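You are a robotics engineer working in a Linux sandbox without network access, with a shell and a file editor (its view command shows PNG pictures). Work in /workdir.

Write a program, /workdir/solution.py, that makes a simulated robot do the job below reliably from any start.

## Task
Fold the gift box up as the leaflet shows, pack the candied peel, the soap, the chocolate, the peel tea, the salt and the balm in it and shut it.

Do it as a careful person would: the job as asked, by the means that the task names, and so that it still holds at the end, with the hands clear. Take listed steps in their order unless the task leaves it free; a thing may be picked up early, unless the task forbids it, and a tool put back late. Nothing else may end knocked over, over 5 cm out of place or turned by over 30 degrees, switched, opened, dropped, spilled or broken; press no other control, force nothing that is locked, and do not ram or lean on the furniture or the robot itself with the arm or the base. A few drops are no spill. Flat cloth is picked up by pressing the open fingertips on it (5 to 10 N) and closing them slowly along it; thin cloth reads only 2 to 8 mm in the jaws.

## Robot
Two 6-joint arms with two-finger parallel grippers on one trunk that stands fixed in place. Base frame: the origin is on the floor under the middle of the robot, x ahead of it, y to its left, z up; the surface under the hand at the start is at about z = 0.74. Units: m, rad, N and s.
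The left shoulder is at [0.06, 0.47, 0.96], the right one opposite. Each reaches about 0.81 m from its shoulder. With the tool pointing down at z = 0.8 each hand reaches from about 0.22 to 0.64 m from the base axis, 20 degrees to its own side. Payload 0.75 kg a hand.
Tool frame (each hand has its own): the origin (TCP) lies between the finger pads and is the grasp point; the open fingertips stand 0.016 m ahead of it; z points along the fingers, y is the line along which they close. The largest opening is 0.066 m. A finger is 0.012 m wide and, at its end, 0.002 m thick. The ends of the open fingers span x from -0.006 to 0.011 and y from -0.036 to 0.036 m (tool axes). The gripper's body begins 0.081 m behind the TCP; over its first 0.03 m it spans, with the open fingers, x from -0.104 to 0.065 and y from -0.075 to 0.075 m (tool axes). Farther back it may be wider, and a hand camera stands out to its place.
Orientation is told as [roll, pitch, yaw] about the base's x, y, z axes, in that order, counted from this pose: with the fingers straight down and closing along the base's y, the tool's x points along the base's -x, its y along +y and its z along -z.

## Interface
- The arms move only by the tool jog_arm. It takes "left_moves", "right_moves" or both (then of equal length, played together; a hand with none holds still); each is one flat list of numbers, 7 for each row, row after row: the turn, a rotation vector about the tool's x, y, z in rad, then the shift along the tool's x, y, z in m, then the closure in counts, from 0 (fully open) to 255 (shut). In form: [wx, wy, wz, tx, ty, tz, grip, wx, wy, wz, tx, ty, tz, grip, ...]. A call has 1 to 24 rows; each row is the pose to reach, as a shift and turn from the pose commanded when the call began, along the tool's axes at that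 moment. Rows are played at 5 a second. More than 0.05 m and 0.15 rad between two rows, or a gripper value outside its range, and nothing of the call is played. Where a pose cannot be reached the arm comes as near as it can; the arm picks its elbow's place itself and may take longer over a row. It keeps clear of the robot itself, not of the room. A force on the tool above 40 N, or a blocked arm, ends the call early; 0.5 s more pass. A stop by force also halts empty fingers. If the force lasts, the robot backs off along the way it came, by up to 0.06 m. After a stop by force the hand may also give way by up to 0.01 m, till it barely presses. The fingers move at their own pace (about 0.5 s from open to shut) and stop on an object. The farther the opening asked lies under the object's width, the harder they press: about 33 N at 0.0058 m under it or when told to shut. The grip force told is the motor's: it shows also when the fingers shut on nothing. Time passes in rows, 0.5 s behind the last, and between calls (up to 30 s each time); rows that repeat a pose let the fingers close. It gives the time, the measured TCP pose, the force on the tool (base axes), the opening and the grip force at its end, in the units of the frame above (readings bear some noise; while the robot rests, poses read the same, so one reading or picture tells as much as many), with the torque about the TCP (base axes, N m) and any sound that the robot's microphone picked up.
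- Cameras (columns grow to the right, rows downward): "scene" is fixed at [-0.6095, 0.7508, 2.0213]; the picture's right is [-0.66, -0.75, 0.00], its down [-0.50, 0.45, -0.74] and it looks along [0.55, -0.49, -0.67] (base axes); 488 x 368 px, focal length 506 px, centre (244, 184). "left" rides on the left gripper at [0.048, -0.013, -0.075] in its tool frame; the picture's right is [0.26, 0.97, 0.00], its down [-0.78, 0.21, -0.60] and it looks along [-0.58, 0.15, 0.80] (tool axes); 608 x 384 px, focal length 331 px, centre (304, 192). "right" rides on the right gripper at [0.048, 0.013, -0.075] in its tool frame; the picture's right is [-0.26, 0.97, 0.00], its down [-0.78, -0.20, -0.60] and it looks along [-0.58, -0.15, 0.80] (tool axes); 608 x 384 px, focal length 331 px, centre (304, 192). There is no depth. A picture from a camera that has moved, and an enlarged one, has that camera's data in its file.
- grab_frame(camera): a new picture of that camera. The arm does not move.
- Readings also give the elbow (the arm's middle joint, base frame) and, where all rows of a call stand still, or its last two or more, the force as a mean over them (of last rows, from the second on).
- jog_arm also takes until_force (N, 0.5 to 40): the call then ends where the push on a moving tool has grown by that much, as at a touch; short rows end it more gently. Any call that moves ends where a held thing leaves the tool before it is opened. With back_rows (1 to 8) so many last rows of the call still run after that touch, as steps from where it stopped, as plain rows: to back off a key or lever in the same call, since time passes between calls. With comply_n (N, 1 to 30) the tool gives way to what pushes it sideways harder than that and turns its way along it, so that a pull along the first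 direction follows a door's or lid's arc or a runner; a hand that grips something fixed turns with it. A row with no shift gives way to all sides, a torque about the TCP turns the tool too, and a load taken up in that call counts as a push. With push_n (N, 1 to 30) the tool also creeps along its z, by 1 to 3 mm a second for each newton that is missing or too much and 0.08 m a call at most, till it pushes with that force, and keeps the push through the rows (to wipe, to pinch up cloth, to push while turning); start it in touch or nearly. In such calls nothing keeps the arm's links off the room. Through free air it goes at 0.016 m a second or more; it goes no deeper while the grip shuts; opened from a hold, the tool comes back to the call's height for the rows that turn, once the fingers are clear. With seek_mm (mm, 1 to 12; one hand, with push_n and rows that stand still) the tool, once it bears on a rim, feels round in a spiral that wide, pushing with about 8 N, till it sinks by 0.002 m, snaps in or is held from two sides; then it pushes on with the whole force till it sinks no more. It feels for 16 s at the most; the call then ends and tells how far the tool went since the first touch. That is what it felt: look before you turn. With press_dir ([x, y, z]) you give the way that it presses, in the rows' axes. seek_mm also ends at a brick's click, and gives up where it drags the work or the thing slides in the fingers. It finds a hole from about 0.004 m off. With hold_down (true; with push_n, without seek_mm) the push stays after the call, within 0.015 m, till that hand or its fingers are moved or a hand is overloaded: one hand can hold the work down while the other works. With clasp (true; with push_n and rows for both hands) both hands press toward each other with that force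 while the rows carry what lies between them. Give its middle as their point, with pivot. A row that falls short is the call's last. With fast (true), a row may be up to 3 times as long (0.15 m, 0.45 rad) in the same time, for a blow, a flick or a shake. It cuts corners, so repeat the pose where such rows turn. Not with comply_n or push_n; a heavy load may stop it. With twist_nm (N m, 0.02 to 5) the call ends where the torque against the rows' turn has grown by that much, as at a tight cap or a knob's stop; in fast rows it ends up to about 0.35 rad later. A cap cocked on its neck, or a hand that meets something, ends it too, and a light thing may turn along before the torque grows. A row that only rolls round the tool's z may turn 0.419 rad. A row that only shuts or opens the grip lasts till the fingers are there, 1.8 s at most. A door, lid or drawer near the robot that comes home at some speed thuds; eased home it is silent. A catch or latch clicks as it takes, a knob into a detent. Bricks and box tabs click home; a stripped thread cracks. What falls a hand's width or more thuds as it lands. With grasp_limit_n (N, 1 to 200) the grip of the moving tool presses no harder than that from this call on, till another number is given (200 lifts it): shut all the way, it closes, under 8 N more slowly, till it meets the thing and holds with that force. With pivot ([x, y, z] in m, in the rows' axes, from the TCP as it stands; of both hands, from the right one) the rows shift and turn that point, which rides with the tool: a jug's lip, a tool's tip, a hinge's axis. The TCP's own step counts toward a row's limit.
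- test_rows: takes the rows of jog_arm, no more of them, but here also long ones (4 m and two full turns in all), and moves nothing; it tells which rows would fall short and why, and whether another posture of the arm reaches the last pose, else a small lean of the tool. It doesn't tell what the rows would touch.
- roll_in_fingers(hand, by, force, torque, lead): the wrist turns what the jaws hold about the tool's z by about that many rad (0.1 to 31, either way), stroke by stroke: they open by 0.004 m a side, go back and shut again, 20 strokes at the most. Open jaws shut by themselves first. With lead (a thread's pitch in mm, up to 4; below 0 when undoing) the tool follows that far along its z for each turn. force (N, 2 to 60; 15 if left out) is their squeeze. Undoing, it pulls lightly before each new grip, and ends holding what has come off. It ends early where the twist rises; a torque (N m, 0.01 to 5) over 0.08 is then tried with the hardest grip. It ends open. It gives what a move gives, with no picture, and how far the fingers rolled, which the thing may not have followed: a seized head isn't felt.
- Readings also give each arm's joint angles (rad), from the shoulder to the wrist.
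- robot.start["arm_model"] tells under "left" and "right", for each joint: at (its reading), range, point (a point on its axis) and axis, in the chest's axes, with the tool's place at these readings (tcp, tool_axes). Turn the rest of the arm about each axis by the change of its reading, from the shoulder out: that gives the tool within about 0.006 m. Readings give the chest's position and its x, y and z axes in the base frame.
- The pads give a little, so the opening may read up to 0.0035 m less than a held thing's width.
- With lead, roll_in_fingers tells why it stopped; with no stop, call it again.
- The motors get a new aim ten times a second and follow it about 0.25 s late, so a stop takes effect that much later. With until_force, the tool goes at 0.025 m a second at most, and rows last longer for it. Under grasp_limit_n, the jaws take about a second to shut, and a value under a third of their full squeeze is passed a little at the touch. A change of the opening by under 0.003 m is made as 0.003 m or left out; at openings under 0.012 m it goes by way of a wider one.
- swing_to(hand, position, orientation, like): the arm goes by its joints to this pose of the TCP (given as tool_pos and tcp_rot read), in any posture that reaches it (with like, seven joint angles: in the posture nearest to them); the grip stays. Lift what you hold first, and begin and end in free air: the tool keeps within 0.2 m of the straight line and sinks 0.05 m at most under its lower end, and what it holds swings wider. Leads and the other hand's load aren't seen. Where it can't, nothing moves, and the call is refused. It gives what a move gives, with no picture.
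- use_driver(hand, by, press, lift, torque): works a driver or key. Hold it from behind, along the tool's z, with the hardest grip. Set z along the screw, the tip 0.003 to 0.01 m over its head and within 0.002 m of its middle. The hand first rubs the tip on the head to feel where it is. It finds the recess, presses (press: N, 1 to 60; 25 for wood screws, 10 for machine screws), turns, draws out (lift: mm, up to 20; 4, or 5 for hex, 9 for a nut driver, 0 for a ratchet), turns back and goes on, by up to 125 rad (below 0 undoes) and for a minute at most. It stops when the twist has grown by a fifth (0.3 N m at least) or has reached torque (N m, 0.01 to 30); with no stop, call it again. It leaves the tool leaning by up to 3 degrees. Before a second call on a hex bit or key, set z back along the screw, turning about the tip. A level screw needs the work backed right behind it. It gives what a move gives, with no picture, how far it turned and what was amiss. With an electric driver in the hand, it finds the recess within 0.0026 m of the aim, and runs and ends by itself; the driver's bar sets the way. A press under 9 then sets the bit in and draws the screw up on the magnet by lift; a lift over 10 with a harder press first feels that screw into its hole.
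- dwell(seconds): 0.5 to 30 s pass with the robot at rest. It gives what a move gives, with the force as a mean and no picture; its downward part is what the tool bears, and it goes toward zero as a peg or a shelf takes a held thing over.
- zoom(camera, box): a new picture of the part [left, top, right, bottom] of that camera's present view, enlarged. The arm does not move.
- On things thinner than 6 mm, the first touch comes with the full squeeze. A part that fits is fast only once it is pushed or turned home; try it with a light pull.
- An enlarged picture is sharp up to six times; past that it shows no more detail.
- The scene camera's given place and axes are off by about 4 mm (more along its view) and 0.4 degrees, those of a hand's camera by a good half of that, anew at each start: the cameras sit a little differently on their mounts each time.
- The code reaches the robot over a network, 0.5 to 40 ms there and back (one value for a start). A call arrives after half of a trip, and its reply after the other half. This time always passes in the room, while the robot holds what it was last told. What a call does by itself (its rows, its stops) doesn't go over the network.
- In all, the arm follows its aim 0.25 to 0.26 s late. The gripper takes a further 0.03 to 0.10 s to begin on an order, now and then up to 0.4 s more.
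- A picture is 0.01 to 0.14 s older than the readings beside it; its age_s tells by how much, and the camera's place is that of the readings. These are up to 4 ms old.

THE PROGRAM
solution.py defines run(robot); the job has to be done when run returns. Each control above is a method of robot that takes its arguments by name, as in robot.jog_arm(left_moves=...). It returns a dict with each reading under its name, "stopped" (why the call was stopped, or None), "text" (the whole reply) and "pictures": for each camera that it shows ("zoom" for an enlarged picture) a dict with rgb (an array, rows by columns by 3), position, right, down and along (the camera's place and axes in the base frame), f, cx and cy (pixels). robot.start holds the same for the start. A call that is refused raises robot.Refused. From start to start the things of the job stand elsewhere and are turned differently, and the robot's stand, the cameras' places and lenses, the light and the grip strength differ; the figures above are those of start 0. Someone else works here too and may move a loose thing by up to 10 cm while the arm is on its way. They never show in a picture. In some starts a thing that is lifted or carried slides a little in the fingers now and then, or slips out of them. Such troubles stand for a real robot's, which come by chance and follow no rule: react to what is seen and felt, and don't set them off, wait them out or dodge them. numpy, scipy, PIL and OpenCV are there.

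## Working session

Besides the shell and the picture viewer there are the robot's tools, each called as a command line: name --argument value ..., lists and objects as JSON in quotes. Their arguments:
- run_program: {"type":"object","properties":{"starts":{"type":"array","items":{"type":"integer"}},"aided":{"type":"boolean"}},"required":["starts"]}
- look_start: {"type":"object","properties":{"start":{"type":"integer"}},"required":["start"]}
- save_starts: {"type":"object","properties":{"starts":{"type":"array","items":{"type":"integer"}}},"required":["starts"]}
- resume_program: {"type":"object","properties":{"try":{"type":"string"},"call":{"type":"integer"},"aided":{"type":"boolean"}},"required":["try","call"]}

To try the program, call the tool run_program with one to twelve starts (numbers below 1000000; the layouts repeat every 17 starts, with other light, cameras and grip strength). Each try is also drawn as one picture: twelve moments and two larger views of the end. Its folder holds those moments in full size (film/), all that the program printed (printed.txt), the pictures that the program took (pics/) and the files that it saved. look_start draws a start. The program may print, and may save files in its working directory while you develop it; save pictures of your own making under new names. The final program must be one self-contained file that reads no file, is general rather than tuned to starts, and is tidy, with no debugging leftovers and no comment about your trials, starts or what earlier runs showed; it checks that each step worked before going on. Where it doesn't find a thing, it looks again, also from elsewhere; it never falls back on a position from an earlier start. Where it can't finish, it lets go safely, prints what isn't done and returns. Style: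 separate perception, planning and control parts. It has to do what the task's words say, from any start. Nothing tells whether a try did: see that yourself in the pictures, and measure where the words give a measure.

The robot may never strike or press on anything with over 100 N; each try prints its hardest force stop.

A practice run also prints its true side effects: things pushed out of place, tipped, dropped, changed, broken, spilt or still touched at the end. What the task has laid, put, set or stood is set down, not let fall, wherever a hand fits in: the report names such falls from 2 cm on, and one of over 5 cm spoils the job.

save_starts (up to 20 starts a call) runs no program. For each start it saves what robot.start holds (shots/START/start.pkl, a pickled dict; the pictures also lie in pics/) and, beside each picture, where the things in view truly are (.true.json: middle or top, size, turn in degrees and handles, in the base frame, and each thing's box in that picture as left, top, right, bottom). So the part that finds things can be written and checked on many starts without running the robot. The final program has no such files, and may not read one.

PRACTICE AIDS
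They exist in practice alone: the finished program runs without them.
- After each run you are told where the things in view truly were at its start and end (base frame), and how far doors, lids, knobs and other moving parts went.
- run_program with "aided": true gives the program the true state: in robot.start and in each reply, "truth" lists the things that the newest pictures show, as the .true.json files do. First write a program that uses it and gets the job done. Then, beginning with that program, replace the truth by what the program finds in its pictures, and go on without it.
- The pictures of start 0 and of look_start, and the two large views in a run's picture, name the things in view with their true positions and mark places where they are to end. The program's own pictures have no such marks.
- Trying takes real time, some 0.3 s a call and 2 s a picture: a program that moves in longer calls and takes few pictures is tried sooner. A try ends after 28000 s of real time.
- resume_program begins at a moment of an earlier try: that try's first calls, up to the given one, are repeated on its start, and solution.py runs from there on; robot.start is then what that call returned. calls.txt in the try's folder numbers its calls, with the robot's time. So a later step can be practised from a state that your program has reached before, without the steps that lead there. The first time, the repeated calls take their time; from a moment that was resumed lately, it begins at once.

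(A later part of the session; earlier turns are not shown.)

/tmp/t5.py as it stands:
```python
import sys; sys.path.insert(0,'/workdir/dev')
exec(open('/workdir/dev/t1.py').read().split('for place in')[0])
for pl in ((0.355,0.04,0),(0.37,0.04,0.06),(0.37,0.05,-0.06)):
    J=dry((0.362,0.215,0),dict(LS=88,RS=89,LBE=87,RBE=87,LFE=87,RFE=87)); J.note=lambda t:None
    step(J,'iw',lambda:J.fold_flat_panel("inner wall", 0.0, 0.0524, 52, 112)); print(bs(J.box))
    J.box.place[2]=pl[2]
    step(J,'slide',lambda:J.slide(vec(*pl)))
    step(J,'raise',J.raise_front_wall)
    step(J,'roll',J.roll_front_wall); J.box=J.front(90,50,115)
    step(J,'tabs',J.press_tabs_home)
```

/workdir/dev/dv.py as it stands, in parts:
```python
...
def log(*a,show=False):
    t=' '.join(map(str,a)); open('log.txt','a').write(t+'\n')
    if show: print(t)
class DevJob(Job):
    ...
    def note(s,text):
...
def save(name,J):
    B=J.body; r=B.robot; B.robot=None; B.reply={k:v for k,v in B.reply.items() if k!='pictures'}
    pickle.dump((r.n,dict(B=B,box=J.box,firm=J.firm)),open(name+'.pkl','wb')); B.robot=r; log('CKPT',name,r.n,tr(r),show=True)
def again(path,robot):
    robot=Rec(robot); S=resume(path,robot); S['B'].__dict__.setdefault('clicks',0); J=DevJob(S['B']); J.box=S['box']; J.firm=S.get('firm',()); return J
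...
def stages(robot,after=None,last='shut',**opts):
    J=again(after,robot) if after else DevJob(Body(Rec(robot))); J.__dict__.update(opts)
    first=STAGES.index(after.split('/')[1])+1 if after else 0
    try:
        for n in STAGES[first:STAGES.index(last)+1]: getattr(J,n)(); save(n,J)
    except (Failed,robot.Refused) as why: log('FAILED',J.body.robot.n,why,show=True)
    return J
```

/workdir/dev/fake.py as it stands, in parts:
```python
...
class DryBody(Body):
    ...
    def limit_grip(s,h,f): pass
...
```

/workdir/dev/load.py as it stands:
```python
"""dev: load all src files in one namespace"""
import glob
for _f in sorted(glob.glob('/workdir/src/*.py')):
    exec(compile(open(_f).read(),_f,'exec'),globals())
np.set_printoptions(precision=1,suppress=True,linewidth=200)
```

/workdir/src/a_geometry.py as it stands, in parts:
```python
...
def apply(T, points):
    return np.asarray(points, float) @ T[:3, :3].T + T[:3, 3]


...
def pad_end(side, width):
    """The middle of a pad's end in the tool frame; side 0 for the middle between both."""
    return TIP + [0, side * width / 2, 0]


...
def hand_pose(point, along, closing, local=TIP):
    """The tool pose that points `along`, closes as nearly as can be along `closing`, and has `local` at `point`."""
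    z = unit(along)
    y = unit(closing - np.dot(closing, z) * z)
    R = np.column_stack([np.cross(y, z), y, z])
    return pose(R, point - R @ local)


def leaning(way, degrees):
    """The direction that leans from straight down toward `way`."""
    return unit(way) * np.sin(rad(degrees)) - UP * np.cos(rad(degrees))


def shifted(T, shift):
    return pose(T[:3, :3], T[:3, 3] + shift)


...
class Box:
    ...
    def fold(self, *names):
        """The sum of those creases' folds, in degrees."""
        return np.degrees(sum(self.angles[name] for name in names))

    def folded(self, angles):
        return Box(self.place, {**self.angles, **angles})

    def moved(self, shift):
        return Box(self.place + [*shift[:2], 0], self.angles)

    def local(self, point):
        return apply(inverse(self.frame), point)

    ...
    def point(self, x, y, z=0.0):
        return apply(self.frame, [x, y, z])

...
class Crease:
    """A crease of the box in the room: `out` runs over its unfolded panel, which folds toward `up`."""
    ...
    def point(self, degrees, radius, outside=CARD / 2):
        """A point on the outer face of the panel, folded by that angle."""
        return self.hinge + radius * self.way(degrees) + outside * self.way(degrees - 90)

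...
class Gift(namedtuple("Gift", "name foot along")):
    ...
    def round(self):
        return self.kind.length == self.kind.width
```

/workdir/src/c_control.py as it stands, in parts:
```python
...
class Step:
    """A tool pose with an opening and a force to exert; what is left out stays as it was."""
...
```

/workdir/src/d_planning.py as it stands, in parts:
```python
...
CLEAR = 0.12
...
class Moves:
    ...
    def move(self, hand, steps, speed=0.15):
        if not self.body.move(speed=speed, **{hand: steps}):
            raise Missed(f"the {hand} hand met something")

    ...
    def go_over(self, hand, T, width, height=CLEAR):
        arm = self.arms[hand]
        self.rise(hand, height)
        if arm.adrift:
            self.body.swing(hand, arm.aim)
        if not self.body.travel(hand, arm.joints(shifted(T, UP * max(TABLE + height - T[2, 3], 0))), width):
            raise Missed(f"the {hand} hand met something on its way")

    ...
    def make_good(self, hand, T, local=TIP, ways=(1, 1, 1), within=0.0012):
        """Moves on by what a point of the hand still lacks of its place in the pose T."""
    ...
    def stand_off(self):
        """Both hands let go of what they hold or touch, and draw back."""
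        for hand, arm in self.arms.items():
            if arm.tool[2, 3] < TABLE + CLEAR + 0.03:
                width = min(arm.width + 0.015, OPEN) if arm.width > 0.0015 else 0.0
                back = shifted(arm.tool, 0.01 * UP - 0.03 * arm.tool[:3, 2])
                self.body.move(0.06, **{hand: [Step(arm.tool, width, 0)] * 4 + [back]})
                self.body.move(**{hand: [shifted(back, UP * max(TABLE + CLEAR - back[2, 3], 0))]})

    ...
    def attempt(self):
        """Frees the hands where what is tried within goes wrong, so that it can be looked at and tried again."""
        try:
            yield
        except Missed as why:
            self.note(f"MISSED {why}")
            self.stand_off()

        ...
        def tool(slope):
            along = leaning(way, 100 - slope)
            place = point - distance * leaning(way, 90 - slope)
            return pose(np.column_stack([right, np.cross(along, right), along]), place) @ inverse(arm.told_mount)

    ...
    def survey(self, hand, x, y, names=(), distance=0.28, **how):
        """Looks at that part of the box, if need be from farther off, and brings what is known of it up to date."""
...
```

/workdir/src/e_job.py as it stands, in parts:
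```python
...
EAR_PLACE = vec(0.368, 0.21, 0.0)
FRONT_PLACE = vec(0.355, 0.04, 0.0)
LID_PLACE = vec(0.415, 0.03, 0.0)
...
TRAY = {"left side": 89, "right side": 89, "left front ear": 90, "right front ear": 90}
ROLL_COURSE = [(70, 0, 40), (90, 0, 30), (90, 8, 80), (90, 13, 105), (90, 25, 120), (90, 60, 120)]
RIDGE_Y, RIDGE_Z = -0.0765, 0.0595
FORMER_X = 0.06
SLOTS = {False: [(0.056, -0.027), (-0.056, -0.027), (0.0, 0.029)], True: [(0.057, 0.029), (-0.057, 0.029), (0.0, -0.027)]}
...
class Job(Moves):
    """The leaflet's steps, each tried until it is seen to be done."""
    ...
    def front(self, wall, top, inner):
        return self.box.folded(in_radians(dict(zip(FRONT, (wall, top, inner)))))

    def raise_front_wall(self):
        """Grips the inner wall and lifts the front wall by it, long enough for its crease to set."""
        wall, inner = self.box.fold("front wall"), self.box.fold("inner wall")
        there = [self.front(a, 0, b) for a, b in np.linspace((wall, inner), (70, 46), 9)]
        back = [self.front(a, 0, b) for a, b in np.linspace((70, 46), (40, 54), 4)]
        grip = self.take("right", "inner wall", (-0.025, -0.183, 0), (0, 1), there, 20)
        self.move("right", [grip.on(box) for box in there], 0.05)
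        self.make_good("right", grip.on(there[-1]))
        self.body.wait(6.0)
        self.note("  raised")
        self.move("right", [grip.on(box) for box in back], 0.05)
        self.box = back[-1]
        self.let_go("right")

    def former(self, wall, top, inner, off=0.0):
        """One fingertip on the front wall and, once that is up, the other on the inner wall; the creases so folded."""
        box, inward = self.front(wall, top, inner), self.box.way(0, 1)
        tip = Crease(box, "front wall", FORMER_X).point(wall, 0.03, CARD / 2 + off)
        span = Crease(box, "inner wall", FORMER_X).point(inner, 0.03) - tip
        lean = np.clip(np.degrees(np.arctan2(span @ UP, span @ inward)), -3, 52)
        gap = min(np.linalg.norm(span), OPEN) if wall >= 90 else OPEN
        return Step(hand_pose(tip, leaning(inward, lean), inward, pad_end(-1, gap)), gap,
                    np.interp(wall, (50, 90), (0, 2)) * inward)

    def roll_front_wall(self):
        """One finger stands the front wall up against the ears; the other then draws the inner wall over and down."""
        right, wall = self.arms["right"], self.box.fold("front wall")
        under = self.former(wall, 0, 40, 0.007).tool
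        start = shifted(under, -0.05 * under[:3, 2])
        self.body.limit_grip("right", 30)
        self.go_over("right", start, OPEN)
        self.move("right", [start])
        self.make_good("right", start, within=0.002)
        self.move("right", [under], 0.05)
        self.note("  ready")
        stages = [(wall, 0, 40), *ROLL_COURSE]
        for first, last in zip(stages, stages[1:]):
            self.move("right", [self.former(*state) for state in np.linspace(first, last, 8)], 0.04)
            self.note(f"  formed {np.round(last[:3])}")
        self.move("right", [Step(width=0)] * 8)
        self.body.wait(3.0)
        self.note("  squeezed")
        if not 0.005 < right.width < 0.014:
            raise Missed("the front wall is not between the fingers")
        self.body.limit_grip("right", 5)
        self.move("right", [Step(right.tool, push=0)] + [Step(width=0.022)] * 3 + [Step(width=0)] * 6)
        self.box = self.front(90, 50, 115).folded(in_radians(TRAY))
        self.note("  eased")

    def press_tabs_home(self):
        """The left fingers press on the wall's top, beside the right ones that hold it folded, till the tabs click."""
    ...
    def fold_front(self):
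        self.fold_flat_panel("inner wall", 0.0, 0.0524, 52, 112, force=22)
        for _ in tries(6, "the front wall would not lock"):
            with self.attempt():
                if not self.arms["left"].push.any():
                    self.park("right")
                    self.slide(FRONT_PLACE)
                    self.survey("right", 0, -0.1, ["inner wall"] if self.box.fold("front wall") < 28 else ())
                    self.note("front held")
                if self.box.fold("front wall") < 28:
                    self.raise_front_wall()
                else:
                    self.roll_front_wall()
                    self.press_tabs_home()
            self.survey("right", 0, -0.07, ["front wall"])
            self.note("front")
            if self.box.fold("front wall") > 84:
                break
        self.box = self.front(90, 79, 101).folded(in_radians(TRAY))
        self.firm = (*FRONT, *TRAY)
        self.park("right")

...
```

```bash
cd /workdir; sed -i 's/FRONT_PLACE = vec(0.355, 0.04, 0.0)/FRONT_PLACE = vec(0.355, 0.025, 0.0)/; s/(-0.025, -0.183, 0), (0, 1), there, 20)/(-0.05, -0.185, 0), (0, 1), there, 20)/' src/e_job.py; sed -i 's/for pl in .*/for pl in ((0.355,0.025,0),(0.37,0.035,0.06),(0.37,0.035,-0.06)):/' /tmp/t5.py; cd /tmp; python3 t5.py | grep -v "^iw\|^(" ; cd /workdir; cat > solution.py <<'E'
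import sys; sys.path.insert(0,'/workdir/dev')
from dv import *
def run(robot):
    stages(robot,'067_start11/fold_ears','fold_front',verbose=True,watch='right')
E
sed -i 's/for _ in tries(6, "the front wall would not lock")/for _ in tries(3, "the front wall would not lock")/' src/e_job.py
cat > dev/lg.sh <<'E'
#!/bin/bash
# lg.sh [run dir pattern] : compact log
d=$(ls -d /workdir/runs/${1:-*} | tail -1); sed -E 's/ +/ /g; s/\[ /[/g; s/ \]/]/g; s/box \[([0-9.]+), ([-0-9.]+), [0-9.]+\]/@\1,\2/' $d/log.txt | { if [ -n "$2" ]; then sed -E "s/ ($2)=[-0-9.]+//g"; else cat; fi; } | cut -c1-230
E
chmod +x dev/lg.sh
```

```text
slide                  hands=351 table=40 stand=108 leaf=164 box=2 bend=1.31 q1=0.66 q5=0.83 q4=0.47 q3=1.30 rows 383
raise                  hands=22 table=91 stand=58 leaf=237 box=68 bend=0.71 q1=0.90 q5=1.12 q4=0.44 q3=0.89 rows 462
FAILED roll the front wall is not between the fingers
roll                   hands=35 table=41 stand=87 leaf=115 box=6 bend=0.78 q1=0.94 q5=0.89 q4=0.62 q3=1.50 rows 551
tabs                   hands=2 table=40 stand=34 leaf=131 box=16 bend=0.75 q1=0.94 q5=0.97 q4=0.47 q3=1.17 rows 672
slide                  hands=351 table=40 stand=108 leaf=159 box=2 bend=1.31 q1=0.66 q5=0.84 q4=0.49 q3=1.29 rows 384
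raise                  hands=22 table=91 stand=74 leaf=208 box=68 bend=0.58 q1=0.97 q5=1.03 q4=0.52 q3=0.80 rows 462
FAILED roll the front wall is not between the fingers
roll                   hands=33 table=41 stand=97 leaf=90 box=6 bend=0.56 q1=1.05 q5=0.81 q4=0.71 q3=1.36 rows 550
tabs                   hands=2 table=40 stand=34 leaf=112 box=18 bend=0.51 q1=1.05 q5=0.93 q4=0.49 q3=1.15 rows 671
slide                  hands=351 table=40 stand=109 leaf=154 box=1 bend=1.31 q1=0.67 q5=0.82 q4=0.50 q3=1.27 rows 383
raise                  hands=20 table=91 stand=58 leaf=236 box=68 bend=0.51 q1=1.00 q5=1.15 q4=0.41 q3=0.85 rows 462
FAILED roll the front wall is not between the fingers
roll                   hands=37 table=41 stand=90 leaf=111 box=6 bend=0.67 q1=0.99 q5=0.94 q4=0.59 q3=1.54 rows 552
tabs                   hands=2 table=40 stand=34 leaf=120 box=14 bend=0.63 q1=0.99 q5=1.13 q4=0.50 q3=1.13 rows 675
```

resume_program --try "067_start11" --call 420 --aided true

```text
start 11: the program ran to its end; ended at 906 s after 195 calls; force stops 0; side effects: none; picture: runs/068_start11/film.png
truly, at the start (base frame, m): gift box middle [0.399, 0.06, 0.741], turned 14.0 degrees; candied peel middle [0.353, -0.23, 0.749], turned -71.0 degrees; gift box inside top [0.398, 0.061, 0.743], turned 14.0 degrees; soap middle [0.479, -0.242, 0.749], turned -123.0 degrees; chocolate middle [0.572, -0.156, 0.748], turned -77.0 degrees; peel tea middle [0.299, -0.372, 0.749], turned -97.0 degrees; salt middle [0.419, -0.365, 0.749], turned -114.0 degrees; balm middle [0.607, -0.331, 0.748], turned -76.0 degrees; gift box left side middle [0.278, 0.029, 0.741], turned to 0.0 degrees (shut 90.0, open 0.0); gift box left front ear middle [0.305, -0.075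, 0.741], turned to -0.0 degrees (shut 90.0, open 0.0); gift box left back ear middle [0.252, 0.133, 0.741], turned to 0.0 degrees (shut 90.0, open 0.0); gift box front wall middle [0.426, -0.046, 0.741], turned to -0.0 degrees (shut 90.0, open 0.0); gift box wall top middle [0.433, -0.076, 0.741], turned to -0.0 degrees (shut 90.0, open 0.0); gift box back wall middle [0.372, 0.166, 0.741], turned to -0.0 degrees (shut 90.0, open 0.0); gift box inner wall middle [0.441, -0.106, 0.741], turned to -0.0 degrees (shut 90.0, open 0.0); gift box left lid wing middle [0.236, 0.242, 0.741], turned to 0.0 degrees (shut 90.0, open 0.0)
truly, at the end (base frame, m): gift box middle [0.353, 0.043, 0.742], turned 5.0 degrees; candied peel middle [0.353, -0.23, 0.749], turned -71.0 degrees; gift box inside top [0.353, 0.045, 0.743], turned 5.0 degrees; soap middle [0.479, -0.242, 0.749], turned -123.0 degrees; chocolate middle [0.572, -0.156, 0.748], turned -77.0 degrees; peel tea middle [0.299, -0.372, 0.749], turned -97.0 degrees; salt middle [0.419, -0.365, 0.749], turned -114.0 degrees; balm middle [0.607, -0.331, 0.748], turned -76.0 degrees; gift box right back ear middle [0.414, 0.128, 0.77], turned to 86.2 degrees (shut 90.0, open 0.0); gift box left back ear middle [0.279, 0.117, 0.77], turned to 86.7 degrees (shut 90.0, open 0.0); gift box inner wall middle [0.363, -0.079, 0.807], turned to 65.3 degrees (shut 90.0, open 0.0); gift box back wall middle [0.344, 0.152, 0.742], turned to -0.1 degrees (shut 90.0, open 0.0); gift box right side middle [0.45, 0.051, 0.769], turned to 88.9 degrees (shut 90.0, open 0.0); gift box wall top middle [0.364, -0.084, 0.779], turned to 0.9 degrees (shut 90.0, open 0.0); gift box left side middle [0.256, 0.035, 0.769], turned to 87.5 degrees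 (shut 90.0, open 0.0); gift box left front ear middle [0.292, -0.042, 0.77], turned to 87.7 degrees (shut 90.0, open 0.0)
truly, parts that move: gift box left side turns from 90 (shut) to 0 (open) degrees: 0 at the start, 0 to 89.4 on the way, 87.5 at the end; gift box left front ear turns from 90 (shut) to 0 (open) degrees: -0 at the start, -12.5 to 155.9 on the way, 87.7 at the end; gift box left back ear turns from 90 (shut) to 0 (open) degrees: 0 at the start, -12.9 to 155.2 on the way, 86.7 at the end; gift box front wall turns from 90 (shut) to 0 (open) degrees: -0 at the start, -5.4 to 70.8 on the way, 39.2 at the end; gift box wall top turns from 90 (shut) to 0 (open) degrees: -0 at the start, -2.3 to 11.4 on the way, 0.9 at the end; gift box back wall turns from 90 (shut) to 0 (open) degrees: -0 at the start, -1.5 to 3 on the way, -0.1 at the end; gift box inner wall turns from 90 (shut) to 0 (open) degrees: -0 at the start, -0 to 111.9 on the way, 65.3 at the end; gift box left lid wing turns from 90 (shut) to 0 (open) degrees: 0 at the start, 0 to 0 on the way, 0 at the end
[566] MISSED the front wall is not between the fingers: (347.5,28.3,-0.2) RS=90 LS=88 RBE=90 LBE=87 RFE=87 LFE=87 FW=33 IW=56 sh=0.99 | box [0.348, 0.03, 0.743] y1 t1 RS=88.9 RBE=86.2 LBE=86.7 RFE=88.1 FW=70.8 WT=5.5 IW=95.3 BW=1.3
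[608] MISSED the front wall is not between the fingers: (355.3,24.9,2.5) RS=90 LS=86 RBE=91 LBE=87 RFE=88 LFE=86 FW=37 IW=58 sh=0.89 | box [0.355, 0.03, 0.745] y3 t3 RS=88.9 RBE=86.2 LBE=86.7 RFE=88.1 FW=62 WT=6 IW=106.6 BW=2.7
FAILED 615 the front wall would not lock
```

```bash
cd /workdir; dev/lg.sh '' 'RBE|LBE|RS|LS' | head -60
```

```text
[438] level -1.9 rise 0.84: L w=56.3 sq=0 F=18 e=[-0.6 0.8 1.3] | @0.363,0.22 y1 t0 RFE=87.5 LFE=87.4 IW=0.8
[440] touch: L w=56.1 sq=7 F=19 e=[-0.4 1.2 0.6] | @0.362,0.221 y1 t0 RFE=87.5 LFE=87.4 IW=1
[444] held 45 back 3.9 grip 45.2: L w=54.2 sq=7 F=18 e=[-2.8 4.4 -0.] | @0.362,0.224 y1 t0 RFE=87.5 LFE=87.4 WT=9.4 IW=36.8
[450] inner wall force 22: (361.1,221.8,0.4) RFE=89 LFE=87 IW=17 sh=0.98 | @0.361,0.225 y1 t0 RFE=87.5 LFE=87.4 IW=16.6
[462] touch: L w=58.4 sq=6 F=17 e=[-2.2 2.2 0.4] | @0.36,0.227 y0 t0 RFE=87.5 LFE=87.4 IW=16.7
[465] held 66 back 9.6 grip 46.6: L w=49.6 sq=7 F=20 e=[-4.3 2.2 -0.6] | @0.36,0.232 y-1 t0 RFE=87.4 LFE=87.4 WT=6 IW=56.3
[471] inner wall force 22: (359.6,230.5,-0.8) RFE=88 LFE=87 IW=31 sh=0.98 | @0.36,0.233 y-1 t0 RFE=87.4 LFE=87.4 WT=1.1 IW=29.6
[481] touch: L w=57.8 sq=4 F=12 e=[-1.5 4.3 0.5] | @0.359,0.235 y-1 t0 RFE=87.4 LFE=87.4 WT=2.2 IW=37.7
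[484] held 93 back 20.4 grip 38.7: L w=38.2 sq=0 F=22 e=[-3.3 5.1 -2.1] | @0.358,0.237 y-1 t0 RFE=87.4 LFE=87.4 WT=11.1 IW=90.4
[490] inner wall force 22: (358.1,235.6,-1.5) RFE=87 LFE=87 IW=52 sh=0.92 | @0.358,0.238 y-1 t0 RFE=87.4 LFE=87.4 WT=0.9 IW=51.2
[502] touch: L w=53.3 sq=0 F=13 e=[-0. 3.4 0.3] | @0.358,0.238 y-1 t0 RFE=87.4 LFE=87.4 WT=1.8 IW=58.1
[505] held 110 back 31.5 grip 31.7: L w=30.0 sq=0 F=17 e=[-2.6 5.6 -2.4] | @0.357,0.241 y-2 t0 RFE=87.4 LFE=87.4 WT=9.6 IW=111.9
[511] inner wall force 22: (356.3,241.3,-2.1) RFE=87 LFE=87 IW=67 sh=0.92 | @0.356,0.244 y-2 t0 RFE=87.4 LFE=87.4 WT=1.4 IW=64.8
[525] front held: (347.7,24.0,0.0) RFE=87 LFE=87 IW=65 sh=0.99 | @0.349,0.027 y0 t0 RFE=87.4 LFE=87.4 IW=63.6
[533] gripped: L w=0.0 sq=0 F=7 e=[-2.7 4. 0.5] R w=2.1 sq=24 F=3 e=[-0. -0. -2.5] | @0.348,0.027 y0 t0 LFE=87.4 IW=63.1
[538] raised: L w=0.0 sq=0 F=5 e=[-2.1 7.1 1.2] R w=2.1 sq=24 F=14 e=[1. -3.4 -2.3] | @0.35,0.03 y1 t1 LFE=87.4 FW=63.4 WT=1.1 IW=52.5 BW=1
[544] front: (347.5,28.3,-0.2) RFE=87 LFE=87 FW=33 IW=56 sh=0.99 | @0.348,0.03 y0 t0 RFE=87.6 LFE=87.4 IW=55.3
[550] ready: L w=0.0 sq=0 F=5 e=[-3.3 7.1 0.9] R w=65.9 sq=0 F=8 e=[0.5 -0. -1.1] | @0.348,0.03 y0 t0 RFE=87.6 FW=33.9 WT=0.8 IW=56.3
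[552] formed [70 0 40]: L w=0.0 sq=0 F=6 e=[-3.2 7.5 0.7] R w=65.9 sq=0 F=7 e=[3.4 -5.4 -4.2] | @0.349,0.031 y1 t0 RFE=87.6 FW=51.8 WT=0.8 IW=56.3
 STOP 553 stopped in row 8 (right hand): the held thing left the tool; the commanded pose is now the
[555] formed [90 0 30]: L w=0.0 sq=0 F=24 e=[-0.3 9.2 0.3] R w=57.5 sq=15 F=12 e=[8.6 -10.6 -8.2] | @0.353,0.035 y3 t0 RFE=87.6 FW=47.9 WT=-2.3 IW=73.4
[557] formed [90 8 80]: L w=0.0 sq=0 F=23 e=[-0.4 8.6 0.4] R w=51.0 sq=15 F=10 e=[6.3 -10.7 -10.9] | @0.352,0.035 y3 t0 RFE=87.6 FW=40 WT=-1.2 IW=86.5
[559] formed [90 13 105]: L w=0.0 sq=0 F=22 e=[-0.5 8. 0.5] R w=50.0 sq=22 F=11 e=[4.5 -4.4 -4.] | @0.352,0.034 y3 t0 RFE=87.6 FW=50.9 WT=-1.5 IW=89.6
[561] formed [90 25 120]: L w=0.0 sq=0 F=19 e=[-1.7 5.4 0.3] R w=49.1 sq=20 F=10 e=[-1.3 1.5 -1.9] | @0.35,0.032 y1 t0 RFE=87.6 FW=62.7 IW=89.6
[563] formed [90 60 120]: L w=0.0 sq=0 F=20 e=[-2.1 3.8 1.2] R w=48.5 sq=23 F=2 e=[-4.3 5.1 -1.8] | @0.348,0.03 y1 t1 RFE=88.1 FW=70.8 WT=5.5 IW=95.3 BW=1.2
[566] squeezed: L w=0.0 sq=0 F=19 e=[-2.2 3.7 1.2] R w=48.5 sq=23 F=1 e=[-4.5 4.9 -1.8] | @0.348,0.03 y1 t1 RFE=88.1 FW=70.8 WT=5.5 IW=95.3 BW=1.3
[566] MISSED the front wall is not between the fingers: (347.5,28.3,-0.2) RFE=87 LFE=87 FW=33 IW=56 sh=0.99 | @0.348,0.03 y1 t1 RFE=88.1 FW=70.8 WT=5.5 IW=95.3 BW=1.3
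[574] front: (344.7,52.7,1.3) RFE=88 LFE=86 FW=39 IW=58 sh=0.88 | @0.345,0.056 y1 t0 RFE=88.1 WT=1 IW=65.3
[588] front held: (355.3,24.9,2.5) RFE=88 LFE=86 FW=37 IW=58 sh=0.89 | @0.355,0.027 y3 t0 RFE=88.1 LFE=87.7 IW=65.2
[593] ready: L w=0.0 sq=0 F=10 e=[-0.4 0.7 -0.1] R w=63.4 sq=0 F=8 e=[-0.3 0.3 -0.4] | @0.355,0.027 y3 t0 RFE=88.1 FW=37.4 WT=1 IW=65.2
[595] formed [70 0 40]: L w=0.0 sq=0 F=9 e=[-0. 1.7 -0.1] R w=64.0 sq=1 F=7 e=[2.2 -3.4 -3.9] | @0.356,0.028 y3 t0 RFE=88.1 FW=56.5 WT=1 IW=65.2
[597] formed [90 0 30]: L w=0.0 sq=0 F=10 e=[1. 4.6 0.4] R w=61.9 sq=4 F=10 e=[7.5 -8.3 -3.9] | @0.358,0.032 y5 t1 RFE=88.1 FW=53.3 IW=69.3
[599] formed [90 8 80]: L w=0.0 sq=0 F=13 e=[1.3 5.9 0.8] R w=50.6 sq=15 F=10 e=[9.8 -11.4 -7.3] | @0.359,0.033 y5 t1 RFE=88.1 FW=37.4 WT=-1.9 IW=92.3 BW=1.3
[601] formed [90 13 105]: L w=0.0 sq=0 F=12 e=[0.9 5.5 0.9] R w=50.0 sq=22 F=8 e=[8.1 -4.2 -0.1] | @0.358,0.032 y5 t1 RFE=88.1 FW=49.2 WT=-1.1 IW=93.7 BW=1.4
[603] formed [90 25 120]: L w=0.0 sq=0 F=11 e=[-0.6 4.4 0.5] R w=49.8 sq=22 F=8 e=[3.5 0.7 1.] | @0.356,0.031 y4 t1 RFE=88.1 FW=57.6 WT=2.9 IW=95 BW=1
[605] formed [90 60 120]: L w=0.0 sq=0 F=13 e=[-0.7 3.5 1.9] R w=49.6 sq=21 F=6 e=[0.9 2.5 0.9] | @0.355,0.03 y3 t3 RFE=88.1 FW=62.1 WT=6 IW=106.4 BW=2.6
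[608] squeezed: L w=0.0 sq=0 F=13 e=[-0.8 3.4 2.] R w=49.6 sq=21 F=4 e=[0.6 2.2 1.] | @0.355,0.03 y3 t3 RFE=88.1 FW=62 WT=6 IW=106.6 BW=2.7
[608] MISSED the front wall is not between the fingers: (355.3,24.9,2.5) RFE=88 LFE=86 FW=37 IW=58 sh=0.89 | @0.355,0.03 y3 t3 RFE=88.1 FW=62 WT=6 IW=106.6 BW=2.7
[615] front: (352.9,40.7,4.5) RFE=88 LFE=86 FW=38 IW=57 sh=0.95 | @0.353,0.043 y5 t0 LFE=87.7 WT=0.9 IW=65.3
FAILED 615 the front wall would not lock
```

```bash
cd /workdir; python3 - <<'E'
p='src/e_job.py'; s=open(p).read()
a=s.index('    def former'); b=s.index('        self.move("right", [Step(width=0)] * 8)')
s=s[:a]+'''    def under_front_wall(self, degrees, force=0, off=0.0):
        """The open right hand with its lower fingertip on the front wall, folded by that angle."""
        crease, inward = Crease(self.box, "front wall", FORMER_X), self.box.way(0, 1)
        tip = crease.point(degrees, FORMER_HEIGHT, CARD / 2 + off)
        return Step(hand_pose(tip, leaning(inward, 52), inward, pad_end(-1, OPEN)), OPEN,
                    force * crease.way(degrees + 90))

    def former(self, top, inner):
        """One fingertip on the upright front wall and the other on the inner wall, with its creases so folded."""
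        box, inward = self.front(90, top, inner), self.box.way(0, 1)
        tip = Crease(box, "front wall", FORMER_X).point(90, FORMER_HEIGHT)
        span = Crease(box, "inner wall", FORMER_X).point(inner, 0.026) - tip
        lean = np.clip(np.degrees(np.arctan2(span @ UP, span @ inward)), -3, 52)
        gap = min(np.linalg.norm(span), OPEN)
        return Step(hand_pose(tip, leaning(inward, lean), inward, pad_end(-1, gap)), gap,
                    5 * inward - 3 * np.sin(rad(top + inner)) * UP)

    def roll_front_wall(self):
        """One finger stands the front wall up against the ears; the other then draws the inner wall over and down."""
        right, wall = self.arms["right"], self.box.fold("front wall")
        under = self.under_front_wall(wall, off=0.006).tool
        start = shifted(under, -0.05 * under[:3, 2])
        self.body.limit_grip("right", 30)
        self.go_over("right", start, OPEN)
        self.move("right", [start])
        self.make_good("right", start, within=0.002)
        self.move("right", [under], 0.05)
        self.note("  ready")
        self.move("right", [self.under_front_wall(a, f) for a, f in np.linspace((wall, 1), (96, 7), 8)], 0.04)
        self.box = self.box.moved(self.box.way(0, self.box.local(apply(right.tool, pad_end(-1, right.width)))[1]
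                                               + HALF_Y + CARD / 2))
        self.note(f"  up {self.box.place * 1000}")
        for first, last in zip(ROLL_COURSE, ROLL_COURSE[1:]):
            self.move("right", [self.former(*state) for state in np.linspace(first, last, 8)], 0.04)
            self.note(f"  formed {np.round(last[:3])}")
'''+s[b:]
s=s.replace('ROLL_COURSE = [(70, 0, 40), (90, 0, 30), (90, 8, 80), (90, 13, 105), (90, 25, 120), (90, 60, 120)]','ROLL_COURSE = [(0, 30), (8, 80), (13, 105), (25, 120), (60, 120)]')
s=s.replace('FORMER_X = 0.06','FORMER_X, FORMER_HEIGHT = 0.06, 0.033')
open(p,'w').write(s)
E
python3 - <<'E'
# make a checkpoint for the moment after the FW raise is not available; rerun from ears
E
cat > solution.py <<'E'
import sys; sys.path.insert(0,'/workdir/dev')
from dv import *
_r=Job.roll_front_wall
def r(s):
    if not hasattr(s,'saved'): s.saved=1; save('raised',s)
    _r(s)
DevJob.roll_front_wall=r
def run(robot):
    stages(robot,'067_start11/fold_ears','fold_front',verbose=True,watch='right')
E
```

```text
(no output)
```

resume_program --try "067_start11" --call 420 --aided true

```text
start 11: the program ran to its end; ended at 909 s after 199 calls; force stops 0; side effects: none; picture: runs/069_start11/film.png
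truly, at the start (base frame, m): gift box middle [0.399, 0.06, 0.741], turned 14.0 degrees; candied peel middle [0.353, -0.23, 0.749], turned -71.0 degrees; gift box inside top [0.398, 0.061, 0.743], turned 14.0 degrees; soap middle [0.479, -0.242, 0.749], turned -123.0 degrees; chocolate middle [0.572, -0.156, 0.748], turned -77.0 degrees; peel tea middle [0.299, -0.372, 0.749], turned -97.0 degrees; salt middle [0.419, -0.365, 0.749], turned -114.0 degrees; balm middle [0.607, -0.331, 0.748], turned -76.0 degrees; gift box left side middle [0.278, 0.029, 0.741], turned to 0.0 degrees (shut 90.0, open 0.0); gift box left front ear middle [0.305, -0.075, 0.741], turned to -0.0 degrees (shut 90.0, open 0.0); gift box left back ear middle [0.252, 0.133, 0.741], turned to 0.0 degrees (shut 90.0, open 0.0); gift box front wall middle [0.426, -0.046, 0.741], turned to -0.0 degrees (shut 90.0, open 0.0); gift box wall top middle [0.433, -0.076, 0.741], turned to -0.0 degrees (shut 90.0, open 0.0); gift box back wall middle [0.372, 0.166, 0.741], turned to -0.0 degrees (shut 90.0, open 0.0); gift box inner wall middle [0.441, -0.106, 0.741], turned to -0.0 degrees (shut 90.0, open 0.0); gift box left lid wing middle [0.236, 0.242, 0.741], turned to 0.0 degrees (shut 90.0, open 0.0)
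truly, at the end (base frame, m): gift box middle [0.363, 0.016, 0.742], turned 19.0 degrees; candied peel middle [0.353, -0.23, 0.749], turned -71.0 degrees; gift box inside top [0.362, 0.017, 0.743], turned 19.0 degrees; soap middle [0.479, -0.242, 0.749], turned -123.0 degrees; chocolate middle [0.572, -0.156, 0.748], turned -77.0 degrees; peel tea middle [0.299, -0.372, 0.749], turned -97.0 degrees; salt middle [0.419, -0.365, 0.749], turned -114.0 degrees; balm middle [0.607, -0.331, 0.748], turned -76.0 degrees; gift box right back ear middle [0.4, 0.113, 0.769], turned to 86.2 degrees (shut 90.0, open 0.0); gift box left back ear middle [0.272, 0.069, 0.77], turned to 86.7 degrees (shut 90.0, open 0.0); gift box back wall middle [0.327, 0.119, 0.742], turned to 0.0 degrees (shut 90.0, open 0.0); gift box right side middle [0.454, 0.047, 0.769], turned to 90.0 degrees (shut 90.0, open 0.0); gift box left side middle [0.27, -0.016, 0.769], turned to 87.2 degrees (shut 90.0, open 0.0); gift box lid middle [0.293, 0.217, 0.741], turned to -0.0 degrees (shut 90.0, open 0.0); gift box left front ear middle [0.324, -0.08, 0.77], turned to 90.9 degrees (shut 90.0, open 0.0); gift box right front ear middle [0.452, -0.037, 0.769], turned to 89.3 degrees (shut 90.0, open 0.0)
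truly, parts that move: gift box left side turns from 90 (shut) to 0 (open) degrees: 0 at the start, 0 to 88 on the way, 87.2 at the end; gift box left front ear turns from 90 (shut) to 0 (open) degrees: -0 at the start, -0 to 91.1 on the way, 90.9 at the end; gift box left back ear turns from 90 (shut) to 0 (open) degrees: 0 at the start, 0 to 86.7 on the way, 86.7 at the end; gift box front wall turns from 90 (shut) to 0 (open) degrees: -0 at the start, -0.5 to 90.7 on the way, 12.7 at the end; gift box wall top turns from 90 (shut) to 0 (open) degrees: -0 at the start, -4 to 12.3 on the way, -0.7 at the end; gift box back wall turns from 90 (shut) to 0 (open) degrees: -0 at the start, -0 to 0.9 on the way, 0 at the end; gift box inner wall turns from 90 (shut) to 0 (open) degrees: -0 at the start, -0 to 106.6 on the way, 25.5 at the end; gift box left lid wing turns from 90 (shut) to 0 (open) degrees: 0 at the start, 0 to 0 on the way, 0 at the end
CKPT raised 544 box [0.35, 0.032, 0.741] y1 t0 RS=88.9 LS=87.6 RBE=86.2 LBE=86.7 RFE=87.6 LFE=87.4 IW=54.7
[566] MISSED the front wall is not between the fingers: (349.9,24.2,0.8) RS=90 LS=88 RBE=90 LBE=87 RFE=87 LFE=86 FW=33 IW=54 sh=0.99 | box [0.351, 0.038, 0.741] y3 t0 RS=91.9 RBE=86.2 LBE=86.7 RFE=90 FW=90.5 IW=6.3
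[609] MISSED the front wall is not between the fingers: (346.4,26.0,6.9) RS=91 LS=87 RBE=90 LBE=87 RFE=87 LFE=86 FW=42 IW=47 sh=0.97 | box [0.363, 0.015, 0.741] y19 t0 RS=90 RBE=86.2 LBE=86.7 RFE=89.3 LFE=90.9 FW=12.6 WT=-0.7
[616] POOR FIT 0.74 (362.1,14.8,18.9) RS=92 LS=87 RBE=91 LBE=87 RFE=87 LFE=86 IW=47
FAILED 619 the front wall would not lock
```

```bash
cd /workdir; dev/lg.sh '' 'RBE|LBE|RS|LS' | grep -A40 "front held" | head -44
```

```text
[520] front held: (350.0,25.7,1.1) RFE=87 LFE=87 IW=61 sh=0.99 | @0.351,0.029 y1 t0 RFE=87.4 LFE=87.4 IW=60.1
[531] gripped: L w=0.0 sq=0 F=8 e=[-2.6 3.4 0.4] R w=2.1 sq=24 F=5 e=[-0.6 0.6 -0.9] | @0.351,0.029 y1 t0 LFE=87.4 WT=1 IW=59.3
[538] raised: L w=0.0 sq=0 F=6 e=[-1.9 7.1 0.4] R w=2.1 sq=24 F=7 e=[3.4 -4.6 -6.4] | @0.351,0.032 y1 t0 LFE=87.4 FW=62.4 WT=1.6 IW=53.7
[544] front: (349.8,29.9,0.8) RFE=87 LFE=86 FW=33 IW=54 sh=0.99 | @0.35,0.032 y1 t0 RFE=87.6 LFE=87.4 IW=54.7
CKPT raised 544 @0.35,0.032 y1 t0 RFE=87.6 LFE=87.4 IW=54.7
[553] ready: L w=0.0 sq=0 F=4 e=[-2.2 6.5 0.5] R w=65.9 sq=0 F=7 e=[1. 1. 0.4] | @0.35,0.032 y1 t0 RFE=87.6 FW=33.4 WT=1.1 IW=54.7
[555] up [349.9 24.2 14.]: L w=0.0 sq=0 F=9 e=[-1. 9.1 0.7] R w=66.1 sq=0 F=15 e=[8.6 -8.8 -3.1] | @0.353,0.036 y3 t0 RFE=87.7 FW=65.6 WT=-2 IW=53.9
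[557] formed [8 80]: L w=0.0 sq=0 F=9 e=[-2.8 8.5 1.1] R w=48.1 sq=22 F=7 e=[4.6 -9.5 -9.7] | @0.35,0.038 y3 t1 RFE=90.5 FW=36.5 WT=-3.8 IW=84.5 BW=0.7
[559] formed [13 105]: L w=0.0 sq=0 F=12 e=[-2.7 8.4 1.1] R w=48.3 sq=23 F=6 e=[4.3 0.1 -1.1] | @0.35,0.038 y3 t1 RFE=110.8 FW=49.9 WT=-4 IW=84.1 BW=0.9
[561] formed [25 120]: L w=0.0 sq=0 F=6 e=[-2.7 8.3 0.7] R w=46.2 sq=23 F=9 e=[5.3 5. 6.8] | @0.35,0.038 y3 t0 RFE=117 FW=61.2 WT=-2.9 IW=76.1
[563] formed [60 120]: L w=0.0 sq=0 F=6 e=[-2.6 8.2 0.6] R w=10.1 sq=7 F=17 e=[2.1 14.8 19.9] | @0.35,0.038 y3 t0 RFE=97.8 FW=90.7 WT=-2.1 IW=15.4
[566] squeezed: L w=0.0 sq=0 F=9 e=[-2.5 8.4 0.4] R w=2.3 sq=24 F=17 e=[2.3 11.9 19.9] | @0.351,0.038 y3 t0 RFE=90 FW=90.5 IW=6.3
[566] MISSED the front wall is not between the fingers: (349.9,24.2,0.8) RFE=87 LFE=86 FW=33 IW=54 sh=0.99 | @0.351,0.038 y3 t0 RFE=90 FW=90.5 IW=6.3
[573] front: (350.4,87.3,5.1) RFE=87 LFE=86 FW=34 IW=46 sh=0.76 | @0.349,0.073 y5 t0 RFE=89.3 IW=28
[587] front held: (348.8,6.3,6.9) RFE=87 LFE=86 FW=42 IW=47 sh=0.97 | @0.349,0.008 y7 t0 IW=28
[596] ready: L w=0.0 sq=0 F=6 e=[-1.4 7.5 0.5] R w=65.5 sq=0 F=7 e=[0.6 0.4 -0.1] | @0.363,0.015 y19 t0 RFE=89.3 LFE=90.9 FW=3.8 WT=-0.7 IW=25.7
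[598] up [346.4 26. 120.9]: L w=0.0 sq=0 F=6 e=[-1.5 7.4 0.5] R w=65.7 sq=0 F=9 e=[-12.2 14.8 2.5] | @0.363,0.015 y19 t0 RFE=89.3 LFE=90.9 FW=12.6 WT=-0.7 IW=25.5
[600] formed [8 80]: L w=0.0 sq=0 F=6 e=[-1.5 7.4 0.5] R w=42.2 sq=0 F=4 e=[-10.3 9.4 -3.3] | @0.363,0.015 y19 t0 RFE=89.3 LFE=90.9 FW=12.6 WT=-0.7
[602] formed [13 105]: L w=0.0 sq=0 F=6 e=[-1.5 7.5 0.5] R w=33.4 sq=0 F=5 e=[-9.3 8.9 -0.6] | @0.363,0.015 y19 t0 RFE=89.3 LFE=90.9 FW=12.6 WT=-0.7
[604] formed [25 120]: L w=0.0 sq=0 F=6 e=[-1.5 7.5 0.5] R w=21.2 sq=0 F=11 e=[-9.1 11.4 0.6] | @0.363,0.015 y19 t0 RFE=89.3 LFE=90.9 FW=12.6 WT=-0.7
[606] formed [60 120]: L w=0.0 sq=0 F=7 e=[-1.5 7.5 0.5] R w=8.6 sq=0 F=14 e=[-10. 14. 3.5] | @0.363,0.015 y19 t0 RFE=89.3 LFE=90.9 FW=12.6 WT=-0.7
[609] squeezed: L w=0.0 sq=0 F=5 e=[-1.5 7.4 0.5] R w=0.0 sq=19 F=3 e=[-8.5 13.7 3.8] | @0.363,0.015 y19 t0 RFE=89.3 LFE=90.9 FW=12.6 WT=-0.7
[609] MISSED the front wall is not between the fingers: (346.4,26.0,6.9) RFE=87 LFE=86 FW=42 IW=47 sh=0.97 | @0.363,0.015 y19 t0 RFE=89.3 LFE=90.9 FW=12.6 WT=-0.7
[616] POOR FIT 0.74 (362.1,14.8,18.9) RFE=87 LFE=86 IW=47
[619] front: (361.8,13.3,18.8) RFE=87 LFE=86 FW=28 IW=47 sh=0.83 | @0.363,0.016 y19 t0 RFE=89.3 LFE=90.9
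FAILED 619 the front wall would not lock
```

```bash
cd /workdir
python3 - <<'E'
p='src/e_job.py'; s=open(p).read()
s=s.replace("tip = crease.point(degrees, FORMER_HEIGHT, CARD / 2 + off)","tip = crease.point(degrees, 0.053, CARD / 2 + off)")
s=s.replace("point(90, FORMER_HEIGHT)","point(90, 0.033)").replace('FORMER_X, FORMER_HEIGHT = 0.06, 0.033','FORMER_X = 0.06')
s=s.replace("np.linspace((wall, 1), (96, 7), 8)","np.linspace((wall, 1), (94, 6), 8)")
s=s.replace("ROLL_COURSE = [(0, 30), (8, 80),","ROLL_COURSE = [(0, 55), (8, 80),")
s=s.replace('''        for first, last in zip(ROLL_COURSE''','''        self.move("right", [self.former(*ROLL_COURSE[0])], 0.03); self.note("  slid")
        for first, last in zip(ROLL_COURSE''')
s=s.replace('''self.survey("right", 0, -0.07, ["front wall"])''','''self.survey("right", 0, -0.07, ["front wall", "inner wall"])''')
open(p,'w').write(s)
p='src/d_planning.py'; s=open(p).read()
s=s.replace('''        for hand, arm in self.arms.items():
            if arm.tool[2, 3] < TABLE + CLEAR + 0.03:''','''        for hand, arm in sorted(self.arms.items(), key=lambda item: -item[1].push[2]):
            if arm.tool[2, 3] < TABLE + CLEAR + 0.03:''')
open(p,'w').write(s)
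E
cat > solution.py <<'E'
import sys; sys.path.insert(0,'/workdir/dev')
from dv import *
def run(robot):
    J=again('069_start11/raised',robot); J.verbose=True; J.watch='right'
    with J.attempt():
        J.roll_front_wall(); save('rolled',J); J.press_tabs_home()
    J.survey("right", 0, -0.07, ["front wall", "inner wall"]); J.note('front'); save('fold_front',J)
E
```

```text
(no output)
```

resume_program --try "069_start11" --call 544 --aided true

```text
start 11: the program ran to its end; ended at 893 s after 59 calls; force stops 0; side effects: none; picture: runs/070_start11/film.png
truly, at the start (base frame, m): gift box middle [0.399, 0.06, 0.741], turned 14.0 degrees; candied peel middle [0.353, -0.23, 0.749], turned -71.0 degrees; gift box inside top [0.398, 0.061, 0.743], turned 14.0 degrees; soap middle [0.479, -0.242, 0.749], turned -123.0 degrees; chocolate middle [0.572, -0.156, 0.748], turned -77.0 degrees; peel tea middle [0.299, -0.372, 0.749], turned -97.0 degrees; salt middle [0.419, -0.365, 0.749], turned -114.0 degrees; balm middle [0.607, -0.331, 0.748], turned -76.0 degrees; gift box left side middle [0.278, 0.029, 0.741], turned to 0.0 degrees (shut 90.0, open 0.0); gift box left front ear middle [0.305, -0.075, 0.741], turned to -0.0 degrees (shut 90.0, open 0.0); gift box left back ear middle [0.252, 0.133, 0.741], turned to 0.0 degrees (shut 90.0, open 0.0); gift box front wall middle [0.426, -0.046, 0.741], turned to -0.0 degrees (shut 90.0, open 0.0); gift box wall top middle [0.433, -0.076, 0.741], turned to -0.0 degrees (shut 90.0, open 0.0); gift box back wall middle [0.372, 0.166, 0.741], turned to -0.0 degrees (shut 90.0, open 0.0); gift box inner wall middle [0.441, -0.106, 0.741], turned to -0.0 degrees (shut 90.0, open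 0.0); gift box left lid wing middle [0.236, 0.242, 0.741], turned to 0.0 degrees (shut 90.0, open 0.0)
truly, at the end (base frame, m): gift box middle [0.354, 0.046, 0.742], turned 3.0 degrees; candied peel middle [0.353, -0.23, 0.749], turned -71.0 degrees; gift box inside top [0.354, 0.048, 0.743], turned 3.0 degrees; soap middle [0.479, -0.242, 0.749], turned -123.0 degrees; chocolate middle [0.572, -0.156, 0.748], turned -77.0 degrees; peel tea middle [0.299, -0.372, 0.749], turned -97.0 degrees; salt middle [0.419, -0.365, 0.749], turned -114.0 degrees; balm middle [0.607, -0.331, 0.748], turned -76.0 degrees; gift box inner wall middle [0.36, -0.042, 0.797], turned to 75.3 degrees (shut 90.0, open 0.0); gift box wall top middle [0.361, -0.069, 0.788], turned to 40.6 degrees (shut 90.0, open 0.0); gift box left front ear middle [0.291, -0.037, 0.77], turned to 88.0 degrees (shut 90.0, open 0.0); gift box front wall middle [0.36, -0.052, 0.763], turned to 52.1 degrees (shut 90.0, open 0.0); gift box left side middle [0.257, 0.041, 0.769], turned to 88.0 degrees (shut 90.0, open 0.0); gift box right side middle [0.451, 0.052, 0.769], turned to 89.1 degrees (shut 90.0, open 0.0); gift box lid flap middle [0.336, 0.359, 0.742], turned to 0.3 degrees (shut 90.0, open 0.0); gift box left back ear middle [0.281, 0.122, 0.77], turned to 86.7 degrees (shut 90.0, open 0.0)
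truly, parts that move: gift box left side turns from 90 (shut) to 0 (open) degrees: 0 at the start, 0 to 88.7 on the way, 88 at the end; gift box left front ear turns from 90 (shut) to 0 (open) degrees: -0 at the start, -0 to 89.8 on the way, 88 at the end; gift box left back ear turns from 90 (shut) to 0 (open) degrees: 0 at the start, 0 to 86.7 on the way, 86.7 at the end; gift box front wall turns from 90 (shut) to 0 (open) degrees: -0 at the start, -0.5 to 90.5 on the way, 52.1 at the end; gift box wall top turns from 90 (shut) to 0 (open) degrees: -0 at the start, -0.4 to 74.5 on the way, 40.6 at the end; gift box back wall turns from 90 (shut) to 0 (open) degrees: -0 at the start, -0 to 0.9 on the way, 0.1 at the end; gift box inner wall turns from 90 (shut) to 0 (open) degrees: -0 at the start, -0 to 131.1 on the way, 75.3 at the end; gift box left lid wing turns from 90 (shut) to 0 (open) degrees: 0 at the start, 0 to 0 on the way, 0 at the end
CKPT rolled 572 box [0.353, 0.035, 0.741] y3 t0 RS=89.1 LS=88.5 RBE=86.2 LBE=86.7 RFE=89.5 FW=88.9 WT=25.7 IW=123.2
CKPT fold_front 603 box [0.354, 0.046, 0.742] y3 t0 RS=89.1 LS=88 RFE=89.6 LFE=88 FW=52.1 WT=40.6 IW=75.3
```

```bash
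cd /workdir; dev/lg.sh '' 'RBE|LBE' | head -44
```

```text
[553] ready: L w=0.0 sq=0 F=5 e=[-2.4 6.6 0.6] R w=65.9 sq=0 F=7 e=[1.1 0.4 -0.1] | @0.35,0.032 y1 t0 RS=88.9 LS=87.6 RFE=87.6 FW=33.4 WT=1.1 IW=54.7
[555] up [349.7 34.2 14.]: L w=0.0 sq=0 F=6 e=[-2.2 7.5 0.7] R w=65.9 sq=0 F=12 e=[0.8 0.5 -0.3] | @0.351,0.034 y2 t0 RS=88.9 LS=87.5 RFE=90.3 FW=90.4 WT=1.1 IW=54.7
[557] slid: L w=0.0 sq=0 F=7 e=[-1.8 8.6 0.5] R w=50.2 sq=2 F=5 e=[-1.7 1.4 -0.5] | @0.352,0.036 y3 t0 RS=88.9 LS=87.5 RFE=90.4 FW=90.2 WT=2.1 IW=72.6
[559] formed [8 80]: L w=0.0 sq=0 F=8 e=[-1.7 8.6 0.5] R w=41.2 sq=1 F=6 e=[-1.5 1.9 -1.8] | @0.353,0.036 y3 t0 RS=88.9 LS=87.5 RFE=90.4 FW=90.5 WT=6.1 IW=88.4
[561] formed [13 105]: L w=0.0 sq=0 F=7 e=[-1.6 8.7 0.5] R w=32.3 sq=3 F=14 e=[-0.8 2.5 2.] | @0.353,0.036 y3 t0 RS=88.9 LS=87.5 RFE=90.4 FW=90.5 WT=8.6 IW=106
 STOP 562 stopped in row 8 (right hand): the held thing left the tool; the commanded pose is now the
[564] formed [25 120]: L w=0.0 sq=0 F=21 e=[-0.8 7.5 0.2] R w=22.9 sq=4 F=13 e=[-0.1 3.4 2.] | @0.353,0.036 y3 t0 RS=88.9 LS=87.5 RFE=90.4 FW=90.4 WT=7.3 IW=131.1
[566] formed [60 120]: L w=0.0 sq=0 F=20 e=[-0.6 7.2 0.2] R w=13.9 sq=17 F=14 e=[0.4 5.7 3.7] | @0.353,0.036 y3 t0 RS=89 LS=88.1 RFE=90 FW=90.5 WT=34.3 IW=128.7
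[569] squeezed: L w=0.0 sq=0 F=18 e=[-0.5 7. 0.2] R w=13.7 sq=16 F=14 e=[0.4 5.3 3.7] | @0.353,0.036 y3 t0 RS=89.1 LS=88.5 RFE=90 FW=90.5 WT=35.3 IW=128.5
[572] eased: L w=0.0 sq=0 F=18 e=[-0.8 6.9 0.2] R w=21.6 sq=4 F=15 e=[-0.4 1.6 1.3] | @0.353,0.035 y3 t0 RS=89.1 LS=88.5 RFE=89.5 FW=88.9 WT=25.7 IW=123.2
CKPT rolled 572 @0.353,0.035 y3 t0 RS=89.1 LS=88.5 RFE=89.5 FW=88.9 WT=25.7 IW=123.2
[578] seen: L w=65.5 sq=0 F=7 e=[0.6 0.2 1.1] R w=19.9 sq=4 F=13 e=[-0.2 2.9 2.7] | @0.354,0.037 y3 t0 RS=89.1 RFE=89.6 LFE=89.6 FW=89.3 WT=25.7 IW=125.1
[585] push 6: L w=0.0 sq=0 F=10 e=[-0. -0.9 0.3] R w=19.5 sq=3 F=7 e=[-0.2 3. 2.8] | @0.354,0.037 y3 t0 RS=89.1 LS=88.6 RFE=89.6 LFE=89.6 FW=89.4 WT=25.7 IW=125.7
[587] push 12: L w=0.0 sq=0 F=17 e=[0.8 -0.3 -0.6] R w=17.6 sq=4 F=7 e=[0.3 2.7 2.4] | @0.354,0.037 y3 t0 RS=89.1 LS=88.7 RFE=89.6 LFE=89.6 FW=89.7 WT=30.9 IW=124.1
[589] push 18: L w=0.0 sq=0 F=22 e=[0.8 0.2 -0.7] R w=16.8 sq=4 F=6 e=[0.3 2.6 2.4] | @0.354,0.038 y3 t0 RS=89.1 LS=88 RFE=89.6 LFE=89.6 FW=89.9 WT=32.9 IW=124
[591] push 24: L w=0.0 sq=0 F=28 e=[0.8 0.6 -0.6] R w=16.0 sq=4 F=7 e=[0.4 2.4 2.6] | @0.354,0.038 y4 t0 RS=89.1 LS=88 RFE=89.6 LFE=89.6 FW=89.9 WT=35 IW=124
[593] push 29: L w=0.0 sq=0 F=32 e=[0.7 2.7 -2.8] R w=13.9 sq=3 F=7 e=[0.4 1.9 2.6] | @0.353,0.038 y4 t0 RS=89.1 LS=88 RFE=89.8 LFE=89.8 FW=90.2 WT=59 IW=108.2
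[603] front: (354.6,45.9,3.3) RS=91 LS=85 RFE=90 LFE=89 FW=50 WT=25 IW=32 sh=0.95 | @0.354,0.046 y3 t0 RS=89.1 LS=88 RFE=89.6 LFE=88 FW=52.1 WT=40.6 IW=75.3
CKPT fold_front 603 @0.354,0.046 y3 t0 RS=89.1 LS=88 RFE=89.6 LFE=88 FW=52.1 WT=40.6 IW=75.3
```

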